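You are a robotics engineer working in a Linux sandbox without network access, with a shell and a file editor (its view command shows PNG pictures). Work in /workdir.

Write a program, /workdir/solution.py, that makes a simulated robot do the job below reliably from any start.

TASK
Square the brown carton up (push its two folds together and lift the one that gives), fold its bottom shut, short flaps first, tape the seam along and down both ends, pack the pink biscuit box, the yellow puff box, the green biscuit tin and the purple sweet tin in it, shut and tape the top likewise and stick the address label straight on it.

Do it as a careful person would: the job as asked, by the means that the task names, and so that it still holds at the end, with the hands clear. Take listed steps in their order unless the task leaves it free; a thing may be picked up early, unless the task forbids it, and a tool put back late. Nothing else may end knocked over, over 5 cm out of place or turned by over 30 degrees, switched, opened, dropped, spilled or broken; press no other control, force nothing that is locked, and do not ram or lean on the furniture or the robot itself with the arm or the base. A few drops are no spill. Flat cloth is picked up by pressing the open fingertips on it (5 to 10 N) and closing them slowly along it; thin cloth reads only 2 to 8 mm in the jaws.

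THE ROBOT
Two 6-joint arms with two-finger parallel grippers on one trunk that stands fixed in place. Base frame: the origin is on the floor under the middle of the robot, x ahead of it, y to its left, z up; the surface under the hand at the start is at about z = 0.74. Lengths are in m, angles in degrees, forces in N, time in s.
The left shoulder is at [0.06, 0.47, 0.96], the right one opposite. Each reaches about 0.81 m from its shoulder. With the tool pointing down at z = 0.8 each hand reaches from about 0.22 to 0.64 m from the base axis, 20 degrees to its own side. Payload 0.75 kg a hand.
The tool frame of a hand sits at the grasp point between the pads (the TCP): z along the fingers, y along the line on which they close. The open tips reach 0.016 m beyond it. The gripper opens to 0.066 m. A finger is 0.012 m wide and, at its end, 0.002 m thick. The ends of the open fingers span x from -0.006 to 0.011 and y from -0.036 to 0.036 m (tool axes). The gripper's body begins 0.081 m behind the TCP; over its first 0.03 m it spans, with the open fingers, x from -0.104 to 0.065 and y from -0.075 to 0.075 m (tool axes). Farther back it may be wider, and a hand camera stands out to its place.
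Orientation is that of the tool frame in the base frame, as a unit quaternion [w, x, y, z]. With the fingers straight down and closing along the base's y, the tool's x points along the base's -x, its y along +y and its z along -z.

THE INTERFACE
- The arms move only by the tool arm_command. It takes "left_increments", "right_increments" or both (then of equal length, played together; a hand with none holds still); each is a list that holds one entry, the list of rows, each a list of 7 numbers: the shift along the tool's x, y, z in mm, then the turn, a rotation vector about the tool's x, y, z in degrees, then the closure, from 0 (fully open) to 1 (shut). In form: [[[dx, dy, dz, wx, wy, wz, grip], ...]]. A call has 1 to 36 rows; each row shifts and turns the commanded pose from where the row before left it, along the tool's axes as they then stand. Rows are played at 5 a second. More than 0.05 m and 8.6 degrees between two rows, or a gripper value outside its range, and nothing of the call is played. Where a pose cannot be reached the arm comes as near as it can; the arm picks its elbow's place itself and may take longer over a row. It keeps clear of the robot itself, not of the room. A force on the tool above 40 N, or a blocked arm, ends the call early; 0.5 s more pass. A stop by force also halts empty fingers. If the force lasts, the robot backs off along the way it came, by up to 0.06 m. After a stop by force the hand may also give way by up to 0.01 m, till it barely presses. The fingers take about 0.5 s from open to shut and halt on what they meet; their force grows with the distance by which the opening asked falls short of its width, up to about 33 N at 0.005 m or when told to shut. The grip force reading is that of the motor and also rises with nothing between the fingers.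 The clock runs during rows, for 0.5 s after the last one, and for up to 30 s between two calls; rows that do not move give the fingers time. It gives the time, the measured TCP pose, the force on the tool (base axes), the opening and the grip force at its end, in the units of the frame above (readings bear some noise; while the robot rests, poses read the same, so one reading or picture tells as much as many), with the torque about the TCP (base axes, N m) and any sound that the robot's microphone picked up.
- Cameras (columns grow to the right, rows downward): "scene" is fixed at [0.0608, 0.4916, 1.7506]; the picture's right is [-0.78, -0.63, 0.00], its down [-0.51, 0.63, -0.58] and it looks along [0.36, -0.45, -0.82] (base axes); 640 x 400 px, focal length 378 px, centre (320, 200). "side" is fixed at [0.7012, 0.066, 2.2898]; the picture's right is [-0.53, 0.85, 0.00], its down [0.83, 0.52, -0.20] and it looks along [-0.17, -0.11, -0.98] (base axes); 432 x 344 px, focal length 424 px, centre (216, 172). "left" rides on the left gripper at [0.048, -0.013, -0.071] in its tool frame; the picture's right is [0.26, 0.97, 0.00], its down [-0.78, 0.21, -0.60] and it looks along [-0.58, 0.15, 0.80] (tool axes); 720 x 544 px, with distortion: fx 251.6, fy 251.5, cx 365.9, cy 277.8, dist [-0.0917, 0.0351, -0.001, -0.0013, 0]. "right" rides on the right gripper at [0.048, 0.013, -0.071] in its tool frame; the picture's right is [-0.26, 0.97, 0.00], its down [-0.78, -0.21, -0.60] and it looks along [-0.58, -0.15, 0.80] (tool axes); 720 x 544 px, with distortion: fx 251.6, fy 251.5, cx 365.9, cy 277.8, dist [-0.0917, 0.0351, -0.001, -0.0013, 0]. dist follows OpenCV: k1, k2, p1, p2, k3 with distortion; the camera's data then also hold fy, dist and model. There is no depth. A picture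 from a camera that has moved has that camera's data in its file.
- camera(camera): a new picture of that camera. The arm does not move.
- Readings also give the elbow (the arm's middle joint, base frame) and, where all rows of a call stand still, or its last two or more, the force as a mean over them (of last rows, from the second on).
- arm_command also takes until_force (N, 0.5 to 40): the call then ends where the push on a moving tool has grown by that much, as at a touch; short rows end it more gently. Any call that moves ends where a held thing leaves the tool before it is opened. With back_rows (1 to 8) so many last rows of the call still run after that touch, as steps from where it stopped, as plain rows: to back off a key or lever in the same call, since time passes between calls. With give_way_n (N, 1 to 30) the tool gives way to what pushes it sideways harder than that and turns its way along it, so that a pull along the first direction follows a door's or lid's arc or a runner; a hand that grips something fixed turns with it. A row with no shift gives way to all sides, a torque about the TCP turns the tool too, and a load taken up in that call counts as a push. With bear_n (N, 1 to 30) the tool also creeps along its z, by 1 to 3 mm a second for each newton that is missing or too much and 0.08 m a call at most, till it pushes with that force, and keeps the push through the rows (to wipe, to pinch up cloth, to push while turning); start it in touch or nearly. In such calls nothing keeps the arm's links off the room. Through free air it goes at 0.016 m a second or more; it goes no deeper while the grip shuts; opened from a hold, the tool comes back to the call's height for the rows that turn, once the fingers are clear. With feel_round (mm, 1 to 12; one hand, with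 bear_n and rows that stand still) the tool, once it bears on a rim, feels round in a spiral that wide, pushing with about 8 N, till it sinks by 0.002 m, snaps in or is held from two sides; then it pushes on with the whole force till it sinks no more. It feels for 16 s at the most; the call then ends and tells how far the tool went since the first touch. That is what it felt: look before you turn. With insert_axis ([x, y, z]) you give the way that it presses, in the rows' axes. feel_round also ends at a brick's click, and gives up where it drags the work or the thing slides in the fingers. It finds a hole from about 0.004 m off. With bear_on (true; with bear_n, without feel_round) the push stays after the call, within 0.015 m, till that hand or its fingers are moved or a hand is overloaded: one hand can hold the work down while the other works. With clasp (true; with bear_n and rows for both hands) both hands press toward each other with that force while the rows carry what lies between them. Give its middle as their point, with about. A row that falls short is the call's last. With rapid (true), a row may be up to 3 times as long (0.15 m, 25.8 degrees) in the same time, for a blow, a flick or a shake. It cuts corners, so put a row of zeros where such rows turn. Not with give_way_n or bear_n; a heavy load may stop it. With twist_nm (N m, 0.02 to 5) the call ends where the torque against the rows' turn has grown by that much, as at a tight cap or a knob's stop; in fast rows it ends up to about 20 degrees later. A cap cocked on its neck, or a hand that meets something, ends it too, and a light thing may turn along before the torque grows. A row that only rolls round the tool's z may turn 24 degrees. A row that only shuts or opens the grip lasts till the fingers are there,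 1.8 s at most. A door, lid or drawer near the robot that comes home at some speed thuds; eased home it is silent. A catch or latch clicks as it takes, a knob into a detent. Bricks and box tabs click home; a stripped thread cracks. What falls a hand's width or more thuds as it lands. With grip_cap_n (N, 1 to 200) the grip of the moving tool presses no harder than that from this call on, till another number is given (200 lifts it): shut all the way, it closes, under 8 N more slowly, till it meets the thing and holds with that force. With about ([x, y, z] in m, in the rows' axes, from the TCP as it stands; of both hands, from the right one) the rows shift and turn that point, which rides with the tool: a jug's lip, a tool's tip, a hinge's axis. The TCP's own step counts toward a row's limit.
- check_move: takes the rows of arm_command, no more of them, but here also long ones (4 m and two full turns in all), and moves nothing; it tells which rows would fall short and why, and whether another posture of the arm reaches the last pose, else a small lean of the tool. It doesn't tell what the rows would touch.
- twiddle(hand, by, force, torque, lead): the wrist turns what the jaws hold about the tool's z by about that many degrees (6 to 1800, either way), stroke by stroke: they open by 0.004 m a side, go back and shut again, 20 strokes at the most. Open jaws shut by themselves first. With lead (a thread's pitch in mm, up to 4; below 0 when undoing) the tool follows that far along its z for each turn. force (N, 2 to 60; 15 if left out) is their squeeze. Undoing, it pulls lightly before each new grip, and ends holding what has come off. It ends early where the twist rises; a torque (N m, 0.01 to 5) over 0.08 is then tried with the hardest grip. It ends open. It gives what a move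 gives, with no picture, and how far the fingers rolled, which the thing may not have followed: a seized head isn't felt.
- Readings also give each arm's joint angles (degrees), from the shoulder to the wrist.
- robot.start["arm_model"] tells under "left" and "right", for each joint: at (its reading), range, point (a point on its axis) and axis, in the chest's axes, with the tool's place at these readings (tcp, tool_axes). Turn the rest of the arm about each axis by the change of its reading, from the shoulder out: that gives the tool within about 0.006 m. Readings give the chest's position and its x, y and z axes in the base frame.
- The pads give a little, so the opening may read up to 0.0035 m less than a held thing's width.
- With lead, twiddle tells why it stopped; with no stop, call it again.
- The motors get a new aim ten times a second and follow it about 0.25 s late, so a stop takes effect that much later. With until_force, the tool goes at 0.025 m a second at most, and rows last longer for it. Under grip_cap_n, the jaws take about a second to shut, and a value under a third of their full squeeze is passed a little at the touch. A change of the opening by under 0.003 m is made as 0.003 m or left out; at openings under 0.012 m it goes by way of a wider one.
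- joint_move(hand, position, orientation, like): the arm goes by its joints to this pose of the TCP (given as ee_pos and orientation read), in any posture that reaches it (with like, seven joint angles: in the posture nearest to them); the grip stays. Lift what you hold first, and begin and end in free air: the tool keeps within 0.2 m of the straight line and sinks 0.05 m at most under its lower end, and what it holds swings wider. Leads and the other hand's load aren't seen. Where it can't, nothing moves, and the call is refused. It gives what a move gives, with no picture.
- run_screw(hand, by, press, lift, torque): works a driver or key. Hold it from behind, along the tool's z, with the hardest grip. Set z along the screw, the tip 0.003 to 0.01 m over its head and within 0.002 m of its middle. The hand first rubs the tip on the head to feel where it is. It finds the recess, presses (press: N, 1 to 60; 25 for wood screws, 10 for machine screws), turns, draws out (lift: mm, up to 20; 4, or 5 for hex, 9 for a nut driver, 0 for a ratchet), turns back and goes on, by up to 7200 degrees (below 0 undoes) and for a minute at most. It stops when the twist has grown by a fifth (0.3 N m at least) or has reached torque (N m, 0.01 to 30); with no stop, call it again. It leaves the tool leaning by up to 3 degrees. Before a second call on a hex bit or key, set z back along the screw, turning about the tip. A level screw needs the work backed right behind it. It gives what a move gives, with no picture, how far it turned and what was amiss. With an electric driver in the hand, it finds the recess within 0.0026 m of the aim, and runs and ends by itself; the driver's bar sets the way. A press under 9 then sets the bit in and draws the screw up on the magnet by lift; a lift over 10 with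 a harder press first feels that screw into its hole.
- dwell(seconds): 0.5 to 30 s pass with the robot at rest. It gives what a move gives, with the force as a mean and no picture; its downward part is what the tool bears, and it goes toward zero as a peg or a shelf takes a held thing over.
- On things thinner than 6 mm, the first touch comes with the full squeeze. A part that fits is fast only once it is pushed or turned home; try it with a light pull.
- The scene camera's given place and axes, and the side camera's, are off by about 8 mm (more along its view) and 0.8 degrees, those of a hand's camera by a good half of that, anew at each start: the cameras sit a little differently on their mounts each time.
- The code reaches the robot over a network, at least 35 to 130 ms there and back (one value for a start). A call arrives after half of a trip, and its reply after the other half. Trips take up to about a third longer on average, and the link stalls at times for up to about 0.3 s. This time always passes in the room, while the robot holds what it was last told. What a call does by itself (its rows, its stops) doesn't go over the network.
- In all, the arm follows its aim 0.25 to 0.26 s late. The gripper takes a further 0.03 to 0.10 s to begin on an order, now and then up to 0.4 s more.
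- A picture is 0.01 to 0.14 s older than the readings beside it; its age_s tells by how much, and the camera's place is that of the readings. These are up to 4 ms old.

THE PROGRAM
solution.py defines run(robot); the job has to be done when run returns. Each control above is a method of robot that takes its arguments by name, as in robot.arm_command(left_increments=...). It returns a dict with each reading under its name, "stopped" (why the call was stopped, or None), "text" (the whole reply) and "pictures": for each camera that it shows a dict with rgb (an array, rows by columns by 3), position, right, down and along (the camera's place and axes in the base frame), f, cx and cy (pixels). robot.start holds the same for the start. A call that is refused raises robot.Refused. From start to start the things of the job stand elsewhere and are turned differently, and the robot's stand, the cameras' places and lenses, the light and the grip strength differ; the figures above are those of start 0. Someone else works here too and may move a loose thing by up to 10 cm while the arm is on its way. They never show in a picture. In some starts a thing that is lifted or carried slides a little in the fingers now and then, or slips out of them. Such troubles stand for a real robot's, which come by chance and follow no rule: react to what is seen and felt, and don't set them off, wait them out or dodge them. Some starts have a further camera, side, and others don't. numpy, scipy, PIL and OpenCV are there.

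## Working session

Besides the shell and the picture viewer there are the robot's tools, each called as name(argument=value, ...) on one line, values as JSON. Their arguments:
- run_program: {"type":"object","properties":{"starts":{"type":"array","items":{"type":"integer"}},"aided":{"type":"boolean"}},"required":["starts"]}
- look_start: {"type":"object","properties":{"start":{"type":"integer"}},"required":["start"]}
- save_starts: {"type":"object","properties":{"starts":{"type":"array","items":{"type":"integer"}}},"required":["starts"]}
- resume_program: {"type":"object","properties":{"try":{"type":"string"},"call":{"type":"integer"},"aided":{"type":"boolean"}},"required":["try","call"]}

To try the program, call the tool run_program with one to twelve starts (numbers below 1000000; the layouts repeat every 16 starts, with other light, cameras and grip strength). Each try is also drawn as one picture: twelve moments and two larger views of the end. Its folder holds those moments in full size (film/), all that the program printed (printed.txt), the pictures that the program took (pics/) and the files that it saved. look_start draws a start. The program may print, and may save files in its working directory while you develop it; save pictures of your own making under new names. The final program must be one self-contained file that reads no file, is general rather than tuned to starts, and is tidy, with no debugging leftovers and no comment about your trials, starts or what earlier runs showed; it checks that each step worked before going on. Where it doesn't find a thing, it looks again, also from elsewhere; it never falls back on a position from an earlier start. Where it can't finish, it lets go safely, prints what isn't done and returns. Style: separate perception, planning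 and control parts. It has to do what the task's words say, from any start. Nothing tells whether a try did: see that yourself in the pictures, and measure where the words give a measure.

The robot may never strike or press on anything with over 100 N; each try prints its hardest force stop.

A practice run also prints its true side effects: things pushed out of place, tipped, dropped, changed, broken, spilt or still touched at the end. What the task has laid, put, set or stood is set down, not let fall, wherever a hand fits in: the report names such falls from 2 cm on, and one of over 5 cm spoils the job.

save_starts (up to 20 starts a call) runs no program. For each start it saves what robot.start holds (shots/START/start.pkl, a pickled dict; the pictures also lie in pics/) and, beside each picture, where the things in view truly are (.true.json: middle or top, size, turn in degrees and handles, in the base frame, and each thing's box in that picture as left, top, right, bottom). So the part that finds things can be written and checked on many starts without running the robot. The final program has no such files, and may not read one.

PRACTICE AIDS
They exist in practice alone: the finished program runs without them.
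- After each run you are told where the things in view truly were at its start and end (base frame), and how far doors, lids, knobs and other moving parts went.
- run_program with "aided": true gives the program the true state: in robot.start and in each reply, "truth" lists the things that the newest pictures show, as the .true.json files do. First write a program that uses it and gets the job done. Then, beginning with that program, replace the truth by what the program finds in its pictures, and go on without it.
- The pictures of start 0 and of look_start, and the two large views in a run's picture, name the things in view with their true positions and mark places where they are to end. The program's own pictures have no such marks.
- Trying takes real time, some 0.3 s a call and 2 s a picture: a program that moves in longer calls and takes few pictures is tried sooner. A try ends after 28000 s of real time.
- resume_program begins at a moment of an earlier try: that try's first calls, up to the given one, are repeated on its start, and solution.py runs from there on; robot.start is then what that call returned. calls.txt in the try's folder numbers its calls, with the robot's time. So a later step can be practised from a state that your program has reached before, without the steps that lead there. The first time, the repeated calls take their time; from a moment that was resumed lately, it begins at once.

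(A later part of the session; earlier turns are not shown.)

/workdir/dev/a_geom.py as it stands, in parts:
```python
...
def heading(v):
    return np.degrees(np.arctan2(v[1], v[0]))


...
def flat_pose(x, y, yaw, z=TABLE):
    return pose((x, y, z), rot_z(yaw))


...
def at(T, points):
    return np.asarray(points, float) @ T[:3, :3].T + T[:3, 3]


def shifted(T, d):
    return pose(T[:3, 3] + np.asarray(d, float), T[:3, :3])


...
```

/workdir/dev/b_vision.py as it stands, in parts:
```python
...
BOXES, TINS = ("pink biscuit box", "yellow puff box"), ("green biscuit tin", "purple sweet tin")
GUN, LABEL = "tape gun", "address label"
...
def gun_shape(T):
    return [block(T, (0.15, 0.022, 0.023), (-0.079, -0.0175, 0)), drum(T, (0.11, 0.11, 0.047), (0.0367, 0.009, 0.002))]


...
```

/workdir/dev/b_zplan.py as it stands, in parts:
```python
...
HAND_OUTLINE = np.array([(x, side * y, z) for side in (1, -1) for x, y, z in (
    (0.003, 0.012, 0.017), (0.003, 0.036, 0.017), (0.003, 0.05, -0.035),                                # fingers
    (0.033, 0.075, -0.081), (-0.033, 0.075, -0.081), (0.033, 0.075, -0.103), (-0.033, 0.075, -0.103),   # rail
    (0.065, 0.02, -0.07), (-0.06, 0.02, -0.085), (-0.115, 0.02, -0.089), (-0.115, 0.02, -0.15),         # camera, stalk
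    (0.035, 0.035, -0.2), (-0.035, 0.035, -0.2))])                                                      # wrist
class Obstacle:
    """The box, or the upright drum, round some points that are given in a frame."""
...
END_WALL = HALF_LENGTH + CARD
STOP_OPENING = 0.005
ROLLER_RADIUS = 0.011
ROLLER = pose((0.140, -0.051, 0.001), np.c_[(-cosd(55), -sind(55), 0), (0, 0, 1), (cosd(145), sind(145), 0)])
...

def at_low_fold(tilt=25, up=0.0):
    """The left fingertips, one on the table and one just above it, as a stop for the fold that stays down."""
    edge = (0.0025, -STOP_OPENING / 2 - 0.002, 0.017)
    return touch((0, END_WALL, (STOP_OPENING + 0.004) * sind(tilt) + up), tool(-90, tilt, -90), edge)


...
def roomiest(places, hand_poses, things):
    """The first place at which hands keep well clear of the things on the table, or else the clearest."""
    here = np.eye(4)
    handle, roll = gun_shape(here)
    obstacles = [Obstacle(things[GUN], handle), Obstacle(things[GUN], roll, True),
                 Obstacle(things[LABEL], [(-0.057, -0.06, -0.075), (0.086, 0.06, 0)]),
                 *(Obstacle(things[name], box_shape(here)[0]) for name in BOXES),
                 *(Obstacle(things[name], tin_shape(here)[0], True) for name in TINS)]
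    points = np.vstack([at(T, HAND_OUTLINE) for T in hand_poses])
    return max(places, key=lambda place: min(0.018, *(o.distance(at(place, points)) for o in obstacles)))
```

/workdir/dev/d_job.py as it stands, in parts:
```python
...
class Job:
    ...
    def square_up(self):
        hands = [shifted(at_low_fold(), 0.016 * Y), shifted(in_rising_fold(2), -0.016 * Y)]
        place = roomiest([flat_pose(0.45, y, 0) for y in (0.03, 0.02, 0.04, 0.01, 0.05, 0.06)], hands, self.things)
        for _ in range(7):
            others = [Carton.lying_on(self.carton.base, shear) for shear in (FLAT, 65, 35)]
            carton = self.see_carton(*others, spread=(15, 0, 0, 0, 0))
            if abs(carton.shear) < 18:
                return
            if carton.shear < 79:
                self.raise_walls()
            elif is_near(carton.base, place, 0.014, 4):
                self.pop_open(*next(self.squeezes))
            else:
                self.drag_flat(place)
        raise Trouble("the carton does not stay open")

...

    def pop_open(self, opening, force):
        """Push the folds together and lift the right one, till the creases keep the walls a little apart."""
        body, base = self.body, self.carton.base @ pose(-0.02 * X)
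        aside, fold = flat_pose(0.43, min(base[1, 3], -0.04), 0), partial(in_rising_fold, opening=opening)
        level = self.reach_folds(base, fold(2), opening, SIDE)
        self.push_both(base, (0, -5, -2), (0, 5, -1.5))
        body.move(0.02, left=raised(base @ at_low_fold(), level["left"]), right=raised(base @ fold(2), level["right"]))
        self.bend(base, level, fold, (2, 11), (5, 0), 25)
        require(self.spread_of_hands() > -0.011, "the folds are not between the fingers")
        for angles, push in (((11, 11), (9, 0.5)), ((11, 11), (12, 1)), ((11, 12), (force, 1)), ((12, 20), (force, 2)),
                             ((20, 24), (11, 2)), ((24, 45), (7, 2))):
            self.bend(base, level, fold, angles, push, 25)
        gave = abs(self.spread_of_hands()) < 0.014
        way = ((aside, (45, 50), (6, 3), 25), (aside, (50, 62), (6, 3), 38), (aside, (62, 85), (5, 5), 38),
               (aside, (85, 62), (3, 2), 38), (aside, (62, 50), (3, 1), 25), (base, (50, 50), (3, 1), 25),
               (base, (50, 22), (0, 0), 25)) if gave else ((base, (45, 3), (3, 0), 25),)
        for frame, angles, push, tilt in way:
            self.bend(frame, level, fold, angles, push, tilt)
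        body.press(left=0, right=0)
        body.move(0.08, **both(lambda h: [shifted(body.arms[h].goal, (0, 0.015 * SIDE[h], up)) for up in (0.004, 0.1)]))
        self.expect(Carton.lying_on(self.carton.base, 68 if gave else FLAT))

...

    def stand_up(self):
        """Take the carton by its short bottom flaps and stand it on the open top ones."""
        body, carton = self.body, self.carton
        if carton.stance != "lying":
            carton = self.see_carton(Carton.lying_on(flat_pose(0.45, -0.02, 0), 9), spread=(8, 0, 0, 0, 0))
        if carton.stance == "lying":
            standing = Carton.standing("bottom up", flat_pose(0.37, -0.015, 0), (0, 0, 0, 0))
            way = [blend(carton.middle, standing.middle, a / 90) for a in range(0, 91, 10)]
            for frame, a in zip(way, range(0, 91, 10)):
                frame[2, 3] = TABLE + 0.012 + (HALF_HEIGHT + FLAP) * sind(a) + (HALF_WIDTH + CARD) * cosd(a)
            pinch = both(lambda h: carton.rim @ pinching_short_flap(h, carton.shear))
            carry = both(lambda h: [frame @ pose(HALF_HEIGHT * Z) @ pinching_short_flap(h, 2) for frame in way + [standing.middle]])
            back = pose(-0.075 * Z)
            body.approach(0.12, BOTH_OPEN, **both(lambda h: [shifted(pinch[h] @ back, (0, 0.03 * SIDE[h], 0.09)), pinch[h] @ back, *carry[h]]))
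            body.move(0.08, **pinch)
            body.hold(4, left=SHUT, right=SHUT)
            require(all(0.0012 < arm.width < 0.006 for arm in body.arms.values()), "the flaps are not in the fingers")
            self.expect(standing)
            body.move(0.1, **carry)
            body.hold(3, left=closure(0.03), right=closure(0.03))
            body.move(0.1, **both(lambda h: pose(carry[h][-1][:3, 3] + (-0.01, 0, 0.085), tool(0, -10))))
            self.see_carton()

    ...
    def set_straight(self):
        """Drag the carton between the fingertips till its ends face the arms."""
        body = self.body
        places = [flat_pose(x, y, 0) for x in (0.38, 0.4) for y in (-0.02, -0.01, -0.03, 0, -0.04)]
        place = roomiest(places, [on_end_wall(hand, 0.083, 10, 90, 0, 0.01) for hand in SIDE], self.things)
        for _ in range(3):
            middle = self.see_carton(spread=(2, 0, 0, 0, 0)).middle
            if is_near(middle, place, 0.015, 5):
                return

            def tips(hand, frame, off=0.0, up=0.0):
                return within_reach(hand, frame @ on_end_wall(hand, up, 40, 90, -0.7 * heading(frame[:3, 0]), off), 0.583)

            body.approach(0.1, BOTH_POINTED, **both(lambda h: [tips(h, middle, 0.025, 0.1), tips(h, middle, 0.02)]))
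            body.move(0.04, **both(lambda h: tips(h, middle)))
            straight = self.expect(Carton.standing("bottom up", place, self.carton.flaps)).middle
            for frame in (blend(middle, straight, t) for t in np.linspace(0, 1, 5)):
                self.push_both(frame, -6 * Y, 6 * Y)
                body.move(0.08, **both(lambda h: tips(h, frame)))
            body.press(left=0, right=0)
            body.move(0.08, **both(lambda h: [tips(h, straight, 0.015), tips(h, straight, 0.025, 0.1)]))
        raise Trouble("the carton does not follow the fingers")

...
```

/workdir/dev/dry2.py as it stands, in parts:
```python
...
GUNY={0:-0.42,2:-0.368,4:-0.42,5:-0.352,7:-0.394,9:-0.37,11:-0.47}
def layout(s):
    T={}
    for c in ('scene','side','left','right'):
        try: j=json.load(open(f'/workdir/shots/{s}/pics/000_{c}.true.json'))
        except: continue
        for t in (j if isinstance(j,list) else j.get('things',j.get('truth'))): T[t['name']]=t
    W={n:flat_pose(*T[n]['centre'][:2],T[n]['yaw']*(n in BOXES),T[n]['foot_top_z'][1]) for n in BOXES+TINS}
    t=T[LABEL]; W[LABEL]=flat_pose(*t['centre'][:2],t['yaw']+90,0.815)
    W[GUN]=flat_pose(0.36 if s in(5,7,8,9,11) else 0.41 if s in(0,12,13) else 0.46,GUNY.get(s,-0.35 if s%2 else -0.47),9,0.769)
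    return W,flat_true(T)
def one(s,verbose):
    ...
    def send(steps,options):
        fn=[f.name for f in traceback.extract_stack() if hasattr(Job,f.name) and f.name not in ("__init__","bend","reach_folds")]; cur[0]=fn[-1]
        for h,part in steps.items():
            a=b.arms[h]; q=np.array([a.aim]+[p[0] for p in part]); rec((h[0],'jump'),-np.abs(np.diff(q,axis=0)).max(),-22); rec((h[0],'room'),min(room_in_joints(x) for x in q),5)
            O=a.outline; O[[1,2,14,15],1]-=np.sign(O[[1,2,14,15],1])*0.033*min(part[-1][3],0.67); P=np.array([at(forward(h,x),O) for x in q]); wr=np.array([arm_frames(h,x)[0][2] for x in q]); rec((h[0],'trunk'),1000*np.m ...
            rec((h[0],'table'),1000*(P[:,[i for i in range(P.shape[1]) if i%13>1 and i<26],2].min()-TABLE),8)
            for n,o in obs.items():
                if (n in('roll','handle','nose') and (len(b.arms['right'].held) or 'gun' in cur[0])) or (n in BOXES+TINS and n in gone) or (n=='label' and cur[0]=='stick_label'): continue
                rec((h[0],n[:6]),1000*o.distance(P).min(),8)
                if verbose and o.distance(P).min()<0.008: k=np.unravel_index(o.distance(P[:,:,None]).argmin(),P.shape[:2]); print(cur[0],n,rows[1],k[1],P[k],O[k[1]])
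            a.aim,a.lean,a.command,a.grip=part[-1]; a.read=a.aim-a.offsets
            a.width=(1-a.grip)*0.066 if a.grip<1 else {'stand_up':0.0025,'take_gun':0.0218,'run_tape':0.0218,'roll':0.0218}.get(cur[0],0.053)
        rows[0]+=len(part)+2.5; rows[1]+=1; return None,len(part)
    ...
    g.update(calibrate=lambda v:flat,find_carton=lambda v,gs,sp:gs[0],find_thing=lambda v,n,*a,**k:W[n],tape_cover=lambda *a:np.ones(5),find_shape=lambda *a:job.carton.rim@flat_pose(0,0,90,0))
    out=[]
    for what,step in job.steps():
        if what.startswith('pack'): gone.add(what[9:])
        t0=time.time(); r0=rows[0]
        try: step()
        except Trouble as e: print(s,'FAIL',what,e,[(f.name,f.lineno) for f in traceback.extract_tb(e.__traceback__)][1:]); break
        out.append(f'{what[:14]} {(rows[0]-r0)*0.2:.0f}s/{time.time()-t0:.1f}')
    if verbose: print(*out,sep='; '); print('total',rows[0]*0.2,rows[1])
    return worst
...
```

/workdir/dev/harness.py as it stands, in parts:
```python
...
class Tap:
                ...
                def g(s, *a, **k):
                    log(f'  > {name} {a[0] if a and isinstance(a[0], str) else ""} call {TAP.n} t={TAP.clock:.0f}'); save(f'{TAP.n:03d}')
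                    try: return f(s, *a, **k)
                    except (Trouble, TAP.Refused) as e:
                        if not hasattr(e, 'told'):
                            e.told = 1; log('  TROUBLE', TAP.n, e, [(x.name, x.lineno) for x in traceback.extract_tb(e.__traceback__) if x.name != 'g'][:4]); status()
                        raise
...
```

View /workdir/runs/091_start9/film.png

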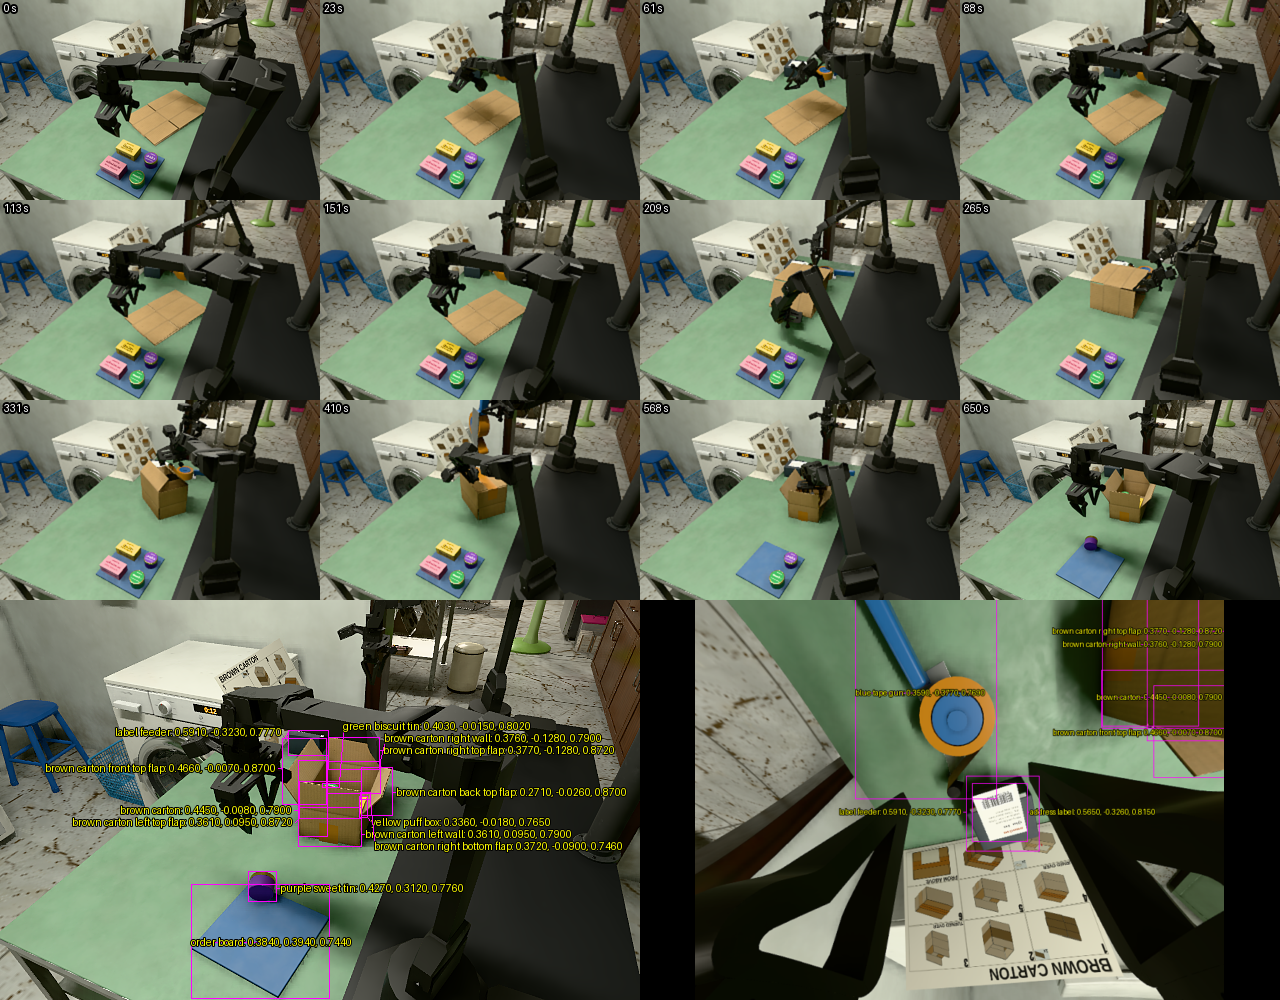

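```bash
cd /workdir/dev; python3 dry2.py 5 2>&1 | cut -c1-200 | head -30; python3 - <<'E'
exec(open('dry2.py').read().split('def one')[0])
for s in range(16):
    W,f=layout(s); print(s,{k.split()[0]:(W[k][:2,3]*1000).round().astype(int).tolist() for k in W}, round(heading(W[BOXES[0]][:3,0])))
E
```

```text
pop_open roll 47 15 [ 0.43  -0.301  0.791] [ 0.003 -0.028 -0.035]
pop_open roll 48 15 [ 0.43  -0.301  0.791] [ 0.003 -0.028 -0.035]
pop_open roll 49 15 [ 0.43  -0.285  0.784] [ 0.003 -0.028 -0.035]
turn_over green biscuit tin 169 5 [0.349 0.219 0.787] [ 0.033  0.075 -0.103]
turn_over roll 169 19 [ 0.415 -0.299  0.787] [-0.033 -0.075 -0.103]
turn_over green biscuit tin 170 5 [0.349 0.219 0.787] [ 0.033  0.075 -0.103]
turn_over roll 170 19 [ 0.415 -0.299  0.787] [-0.033 -0.075 -0.103]
turn_over roll 171 19 [ 0.415 -0.287  0.782] [-0.033 -0.075 -0.103]
turn_over roll 172 19 [ 0.415 -0.287  0.782] [-0.033 -0.075 -0.103]
turn_over roll 173 5 [ 0.411 -0.286  0.78 ] [ 0.033  0.075 -0.103]
turn_over roll 174 5 [ 0.41  -0.287  0.77 ] [ 0.033  0.075 -0.103]
turn_over green biscuit tin 175 19 [0.345 0.219 0.783] [-0.033 -0.075 -0.103]
turn_over roll 175 5 [ 0.41  -0.299  0.783] [ 0.033  0.075 -0.103]
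turn_over roll 176 5 [ 0.411 -0.303  0.797] [ 0.033  0.075 -0.103]
find the carto 115s/0.4; find the other 2s/0.0; square the car 73s/0.6; stand it botto 17s/0.2; fold the short 22s/0.2; fold the long  15s/0.1; tape the botto 100s/0.5; set the carton 22s/0.2; turn it
total 700.7 335
pop_open r roll {5: -5} 1
put_gun_back r room {5: 5} 1
turn_over l green  {5: 5} 1
turn_over r roll {5: -13} 1
0 {'pink': [341, 322], 'yellow': [384, 407], 'green': [437, 273], 'purple': [481, 359], 'address': [613, -431], 'tape': [410, -420]} -27
1 {'pink': [494, 380], 'yellow': [465, 289], 'green': [391, 413], 'purple': [362, 322], 'address': [674, -299], 'tape': [460, -350]} 162
2 {'pink': [372, 390], 'yellow': [468, 390], 'green': [372, 282], 'purple': [468, 282], 'address': [654, -345], 'tape': [460, -368]} -90
3 {'pink': [493, 305], 'yellow': [414, 360], 'green': [555, 393], 'purple': [477, 448], 'address': [666, -426], 'tape': [460, -350]} 55
4 {'pink': [500, 385], 'yellow': [422, 329], 'green': [438, 473], 'purple': [359, 417], 'address': [663, -330], 'tape': [460, -420]} 125
5 {'pink': [347, 359], 'yellow': [442, 374], 'green': [364, 252], 'purple': [459, 267], 'address': [570, -331], 'tape': [360, -352]} -81
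6 {'pink': [492, 281], 'yellow': [439, 361], 'green': [582, 340], 'purple': [530, 420], 'address': [673, -360], 'tape': [460, -470]} 33
7 {'pink': [457, 376], 'yellow': [412, 291], 'green': [361, 426], 'purple': [316, 341], 'address': [568, -416], 'tape': [360, -394]} 152
8 {'pink': [287, 351], 'yellow': [288, 447], 'green': [395, 351], 'purple': [396, 447], 'address': [558, -341], 'tape': [360, -470]} 0
9 {'pink': [434, 437], 'yellow': [423, 342], 'green': [327, 449], 'purple': [316, 354], 'address': [565, -326], 'tape': [360, -370]} 173
10 {'pink': [356, 342], 'yellow': [374, 436], 'green': [462, 322], 'purple': [480, 416], 'address': [654, -345], 'tape': [460, -470]} -11
11 {'pink': [440, 286], 'yellow': [346, 304], 'green': [460, 392], 'purple': [365, 410], 'address': [575, -398], 'tape': [360, -470]} 80
12 {'pink': [319, 374], 'yellow': [378, 449], 'green': [403, 307], 'purple': [463, 382], 'address': [619, -403], 'tape': [410, -470]} -38
13 {'pink': [422, 458], 'yellow': [458, 369], 'green': [322, 417], 'purple': [358, 328], 'address': [619, -408], 'tape': [410, -350]} -158
14 {'pink': [411, 399], 'yellow': [505, 377], 'green': [387, 293], 'purple': [481, 272], 'address': [669, -380], 'tape': [460, -470]} -103
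15 {'pink': [376, 378], 'yellow': [471, 394], 'green': [394, 271], 'purple': [489, 288], 'address': [667, -483], 'tape': [460, -350]} -80
```

```bash
cd /workdir/dev; python3 - <<'E'
s=open('b_zplan.py').read()
s=s.replace('def at_low_fold(tilt=25, up=0.0):','def at_low_fold(tilt=STOP_TILT, up=0.0):').replace('STOP_OPENING = 0.005\n','STOP_OPENING, STOP_TILT = 0.005, 23\n')
s=s.replace('''    points = np.vstack([at(T, HAND_OUTLINE) for T in hand_poses])
''','''    half_shut = HAND_OUTLINE * np.where(HAND_OUTLINE[:, 2:] > -0.04, (1, 0.55, 1), 1)
    points = np.vstack([at(T, half_shut) for T in hand_poses])
''')
open('b_zplan.py','w').write(s)
s=open('d_job.py').read()
a=s.index('    def pop_open'); b=s.index('    def stand_up')
s=s[:a]+s[a:b].replace(', 25)',', STOP_TILT)')+s[b:]
s=s.replace('''        place = roomiest([flat_pose(0.45, y, 0) for y in (0.03, 0.02, 0.04, 0.01, 0.05, 0.06)], hands, self.things)
''','''        places = [flat_pose(x, y, 0) for x in (0.45, 0.465) for y in (0.03, 0.02, 0.04, 0.01, 0.05, 0.06)]
        place = roomiest(places, [shifted(T, -0.02 * X) for T in hands], self.things)
''')
s=s.replace('''places = [flat_pose(x, y, 0) for x in (0.38, 0.4) for y in (-0.02, -0.01, -0.03, 0, -0.04)]''','''places = [flat_pose(0.38, y, yaw) for yaw in (0, 8, 16) for y in (-0.02, -0.01, -0.03, 0, -0.04)]''')
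open('d_job.py','w').write(s)
s=open('dry2.py').read()
s=s.replace("""            for n,o in obs.items():""","""            if GUN in job.things and not len(b.arms['right'].held): W[GUN]=job.things[GUN]; obs.update(handle=Obstacle(W[GUN],gun_shape(np.eye(4))[0]),nose=Obstacle(W[GUN],[(0.09,-0.065,-0.029),(0.152,-0.03,0.029)]))
            for n,o in obs.items():""")
s=s.replace("    if verbose: print(*out","    print(s,'places',PL)\n    if verbose: print(*out").replace("    out=[]\n","    out=[]; PL=[]; g['roomiest']=lambda *a:(lambda p:(PL.append((*p[:2,3].round(3).tolist(),round(heading(p[:3,0])))),p)[1])(ROOMIEST(*a))\n").replace("def layout(s):","ROOMIEST=roomiest\ndef layout(s):")
open('dry2.py','w').write(s)
E
grep -n "STOP_TILT" d_job.py | cut -c1-160; python3 dry2.py 5 15 9 2 14 2>&1 | cut -c1-200
```

```text
189:        self.bend(base, level, fold, (2, 11), (5, 0), STOP_TILT)
193:            self.bend(base, level, fold, angles, push, STOP_TILT)
195:        way = ((aside, (45, 50), (6, 3), STOP_TILT), (aside, (50, 62), (6, 3), 38), (aside, (62, 85), (5, 5), 38),
196:               (aside, (85, 62), (3, 2), 38), (aside, (62, 50), (3, 1), STOP_TILT), (base, (50, 50), (3, 1), STOP_TILT),
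197:               (base, (50, 22), (0, 0), STOP_TILT)) if gave else ((base, (45, 3), (3, 0), STOP_TILT),)
212:                (base, (angle, angle), (4, 1), STOP_TILT), (base, (angle, half_up), (7, 3), STOP_TILT),
213:                (aside, (half_up, half_up), (7, 3), STOP_TILT), (aside, (half_up, 72), (7, 5), 38), (aside, (72, 90), (5, 8), 38)):
5 places [(0.465, 0.04, 0), (0.38, -0.04, 16)]
15 places [(0.45, 0.03, 0), (0.38, -0.03, 0)]
9 places [(0.45, 0.04, 0), (0.38, -0.02, 0)]
2 places [(0.45, 0.03, 0), (0.38, -0.02, 0)]
14 places [(0.465, 0.06, 0), (0.38, -0.02, 0)]
put_gun_back r room {15: 3, 2: 3, 14: 3, 5: 5, 9: 5} 5
turn_over l green  {5: 5} 1
turn_over r roll {5: 7} 1
take_gun r room {14: 4, 15: 5, 2: 5} 3
run_tape r feeder {9: 6} 1
take_gun r feeder {2: 2} 1
put_gun_back r feeder {2: 7} 1
raise_walls l purple {14: 4} 1
```

```bash
cd /workdir/dev; sed -i 's/for y in (0.03, 0.02, 0.04, 0.01, 0.05, 0.06)\]/for y in (0.03, 0.02, 0.04, 0.01, 0, -0.015, -0.03, 0.05)]/' d_job.py; python3 dry2.py 14 15 2 2>&1 | cut -c1-200;  python3 dry2.py 5 2>&1 | cut -c1-200 | head; ./mk 'TRIES=2'
```

```text
14 places [(0.45, 0.0, 0), (0.38, -0.02, 0)]
15 places [(0.45, 0.03, 0), (0.38, -0.03, 0)]
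2 places [(0.45, 0.03, 0), (0.38, -0.02, 0)]
take_gun r room {14: 4, 15: 5, 2: 5} 3
put_gun_back r room {14: 3, 15: 3, 2: 3} 3
take_gun r feeder {2: 2} 1
put_gun_back r feeder {2: 7} 1
turn_over green biscuit tin 169 6 [0.343 0.219 0.787] [-0.033  0.075 -0.103]
turn_over green biscuit tin 170 6 [0.343 0.219 0.787] [-0.033  0.075 -0.103]
turn_over green biscuit tin 175 18 [0.338 0.217 0.783] [ 0.033 -0.075 -0.103]
turn_over roll 175 6 [ 0.418 -0.302  0.797] [-0.033  0.075 -0.103]
turn_over roll 176 6 [ 0.418 -0.302  0.797] [-0.033  0.075 -0.103]
5 places [(0.465, 0.04, 0), (0.38, -0.04, 16)]
find the carto 115s/0.4; find the other 2s/0.0; square the car 74s/0.6; stand it botto 17s/0.2; fold the short 22s/0.2; fold the long  15s/0.1; tape the botto 100s/0.5; set the carton 22s/0.2; turn it
total 704.6 336
put_gun_back r room {5: 5} 1
turn_over l green  {5: 5} 1
```

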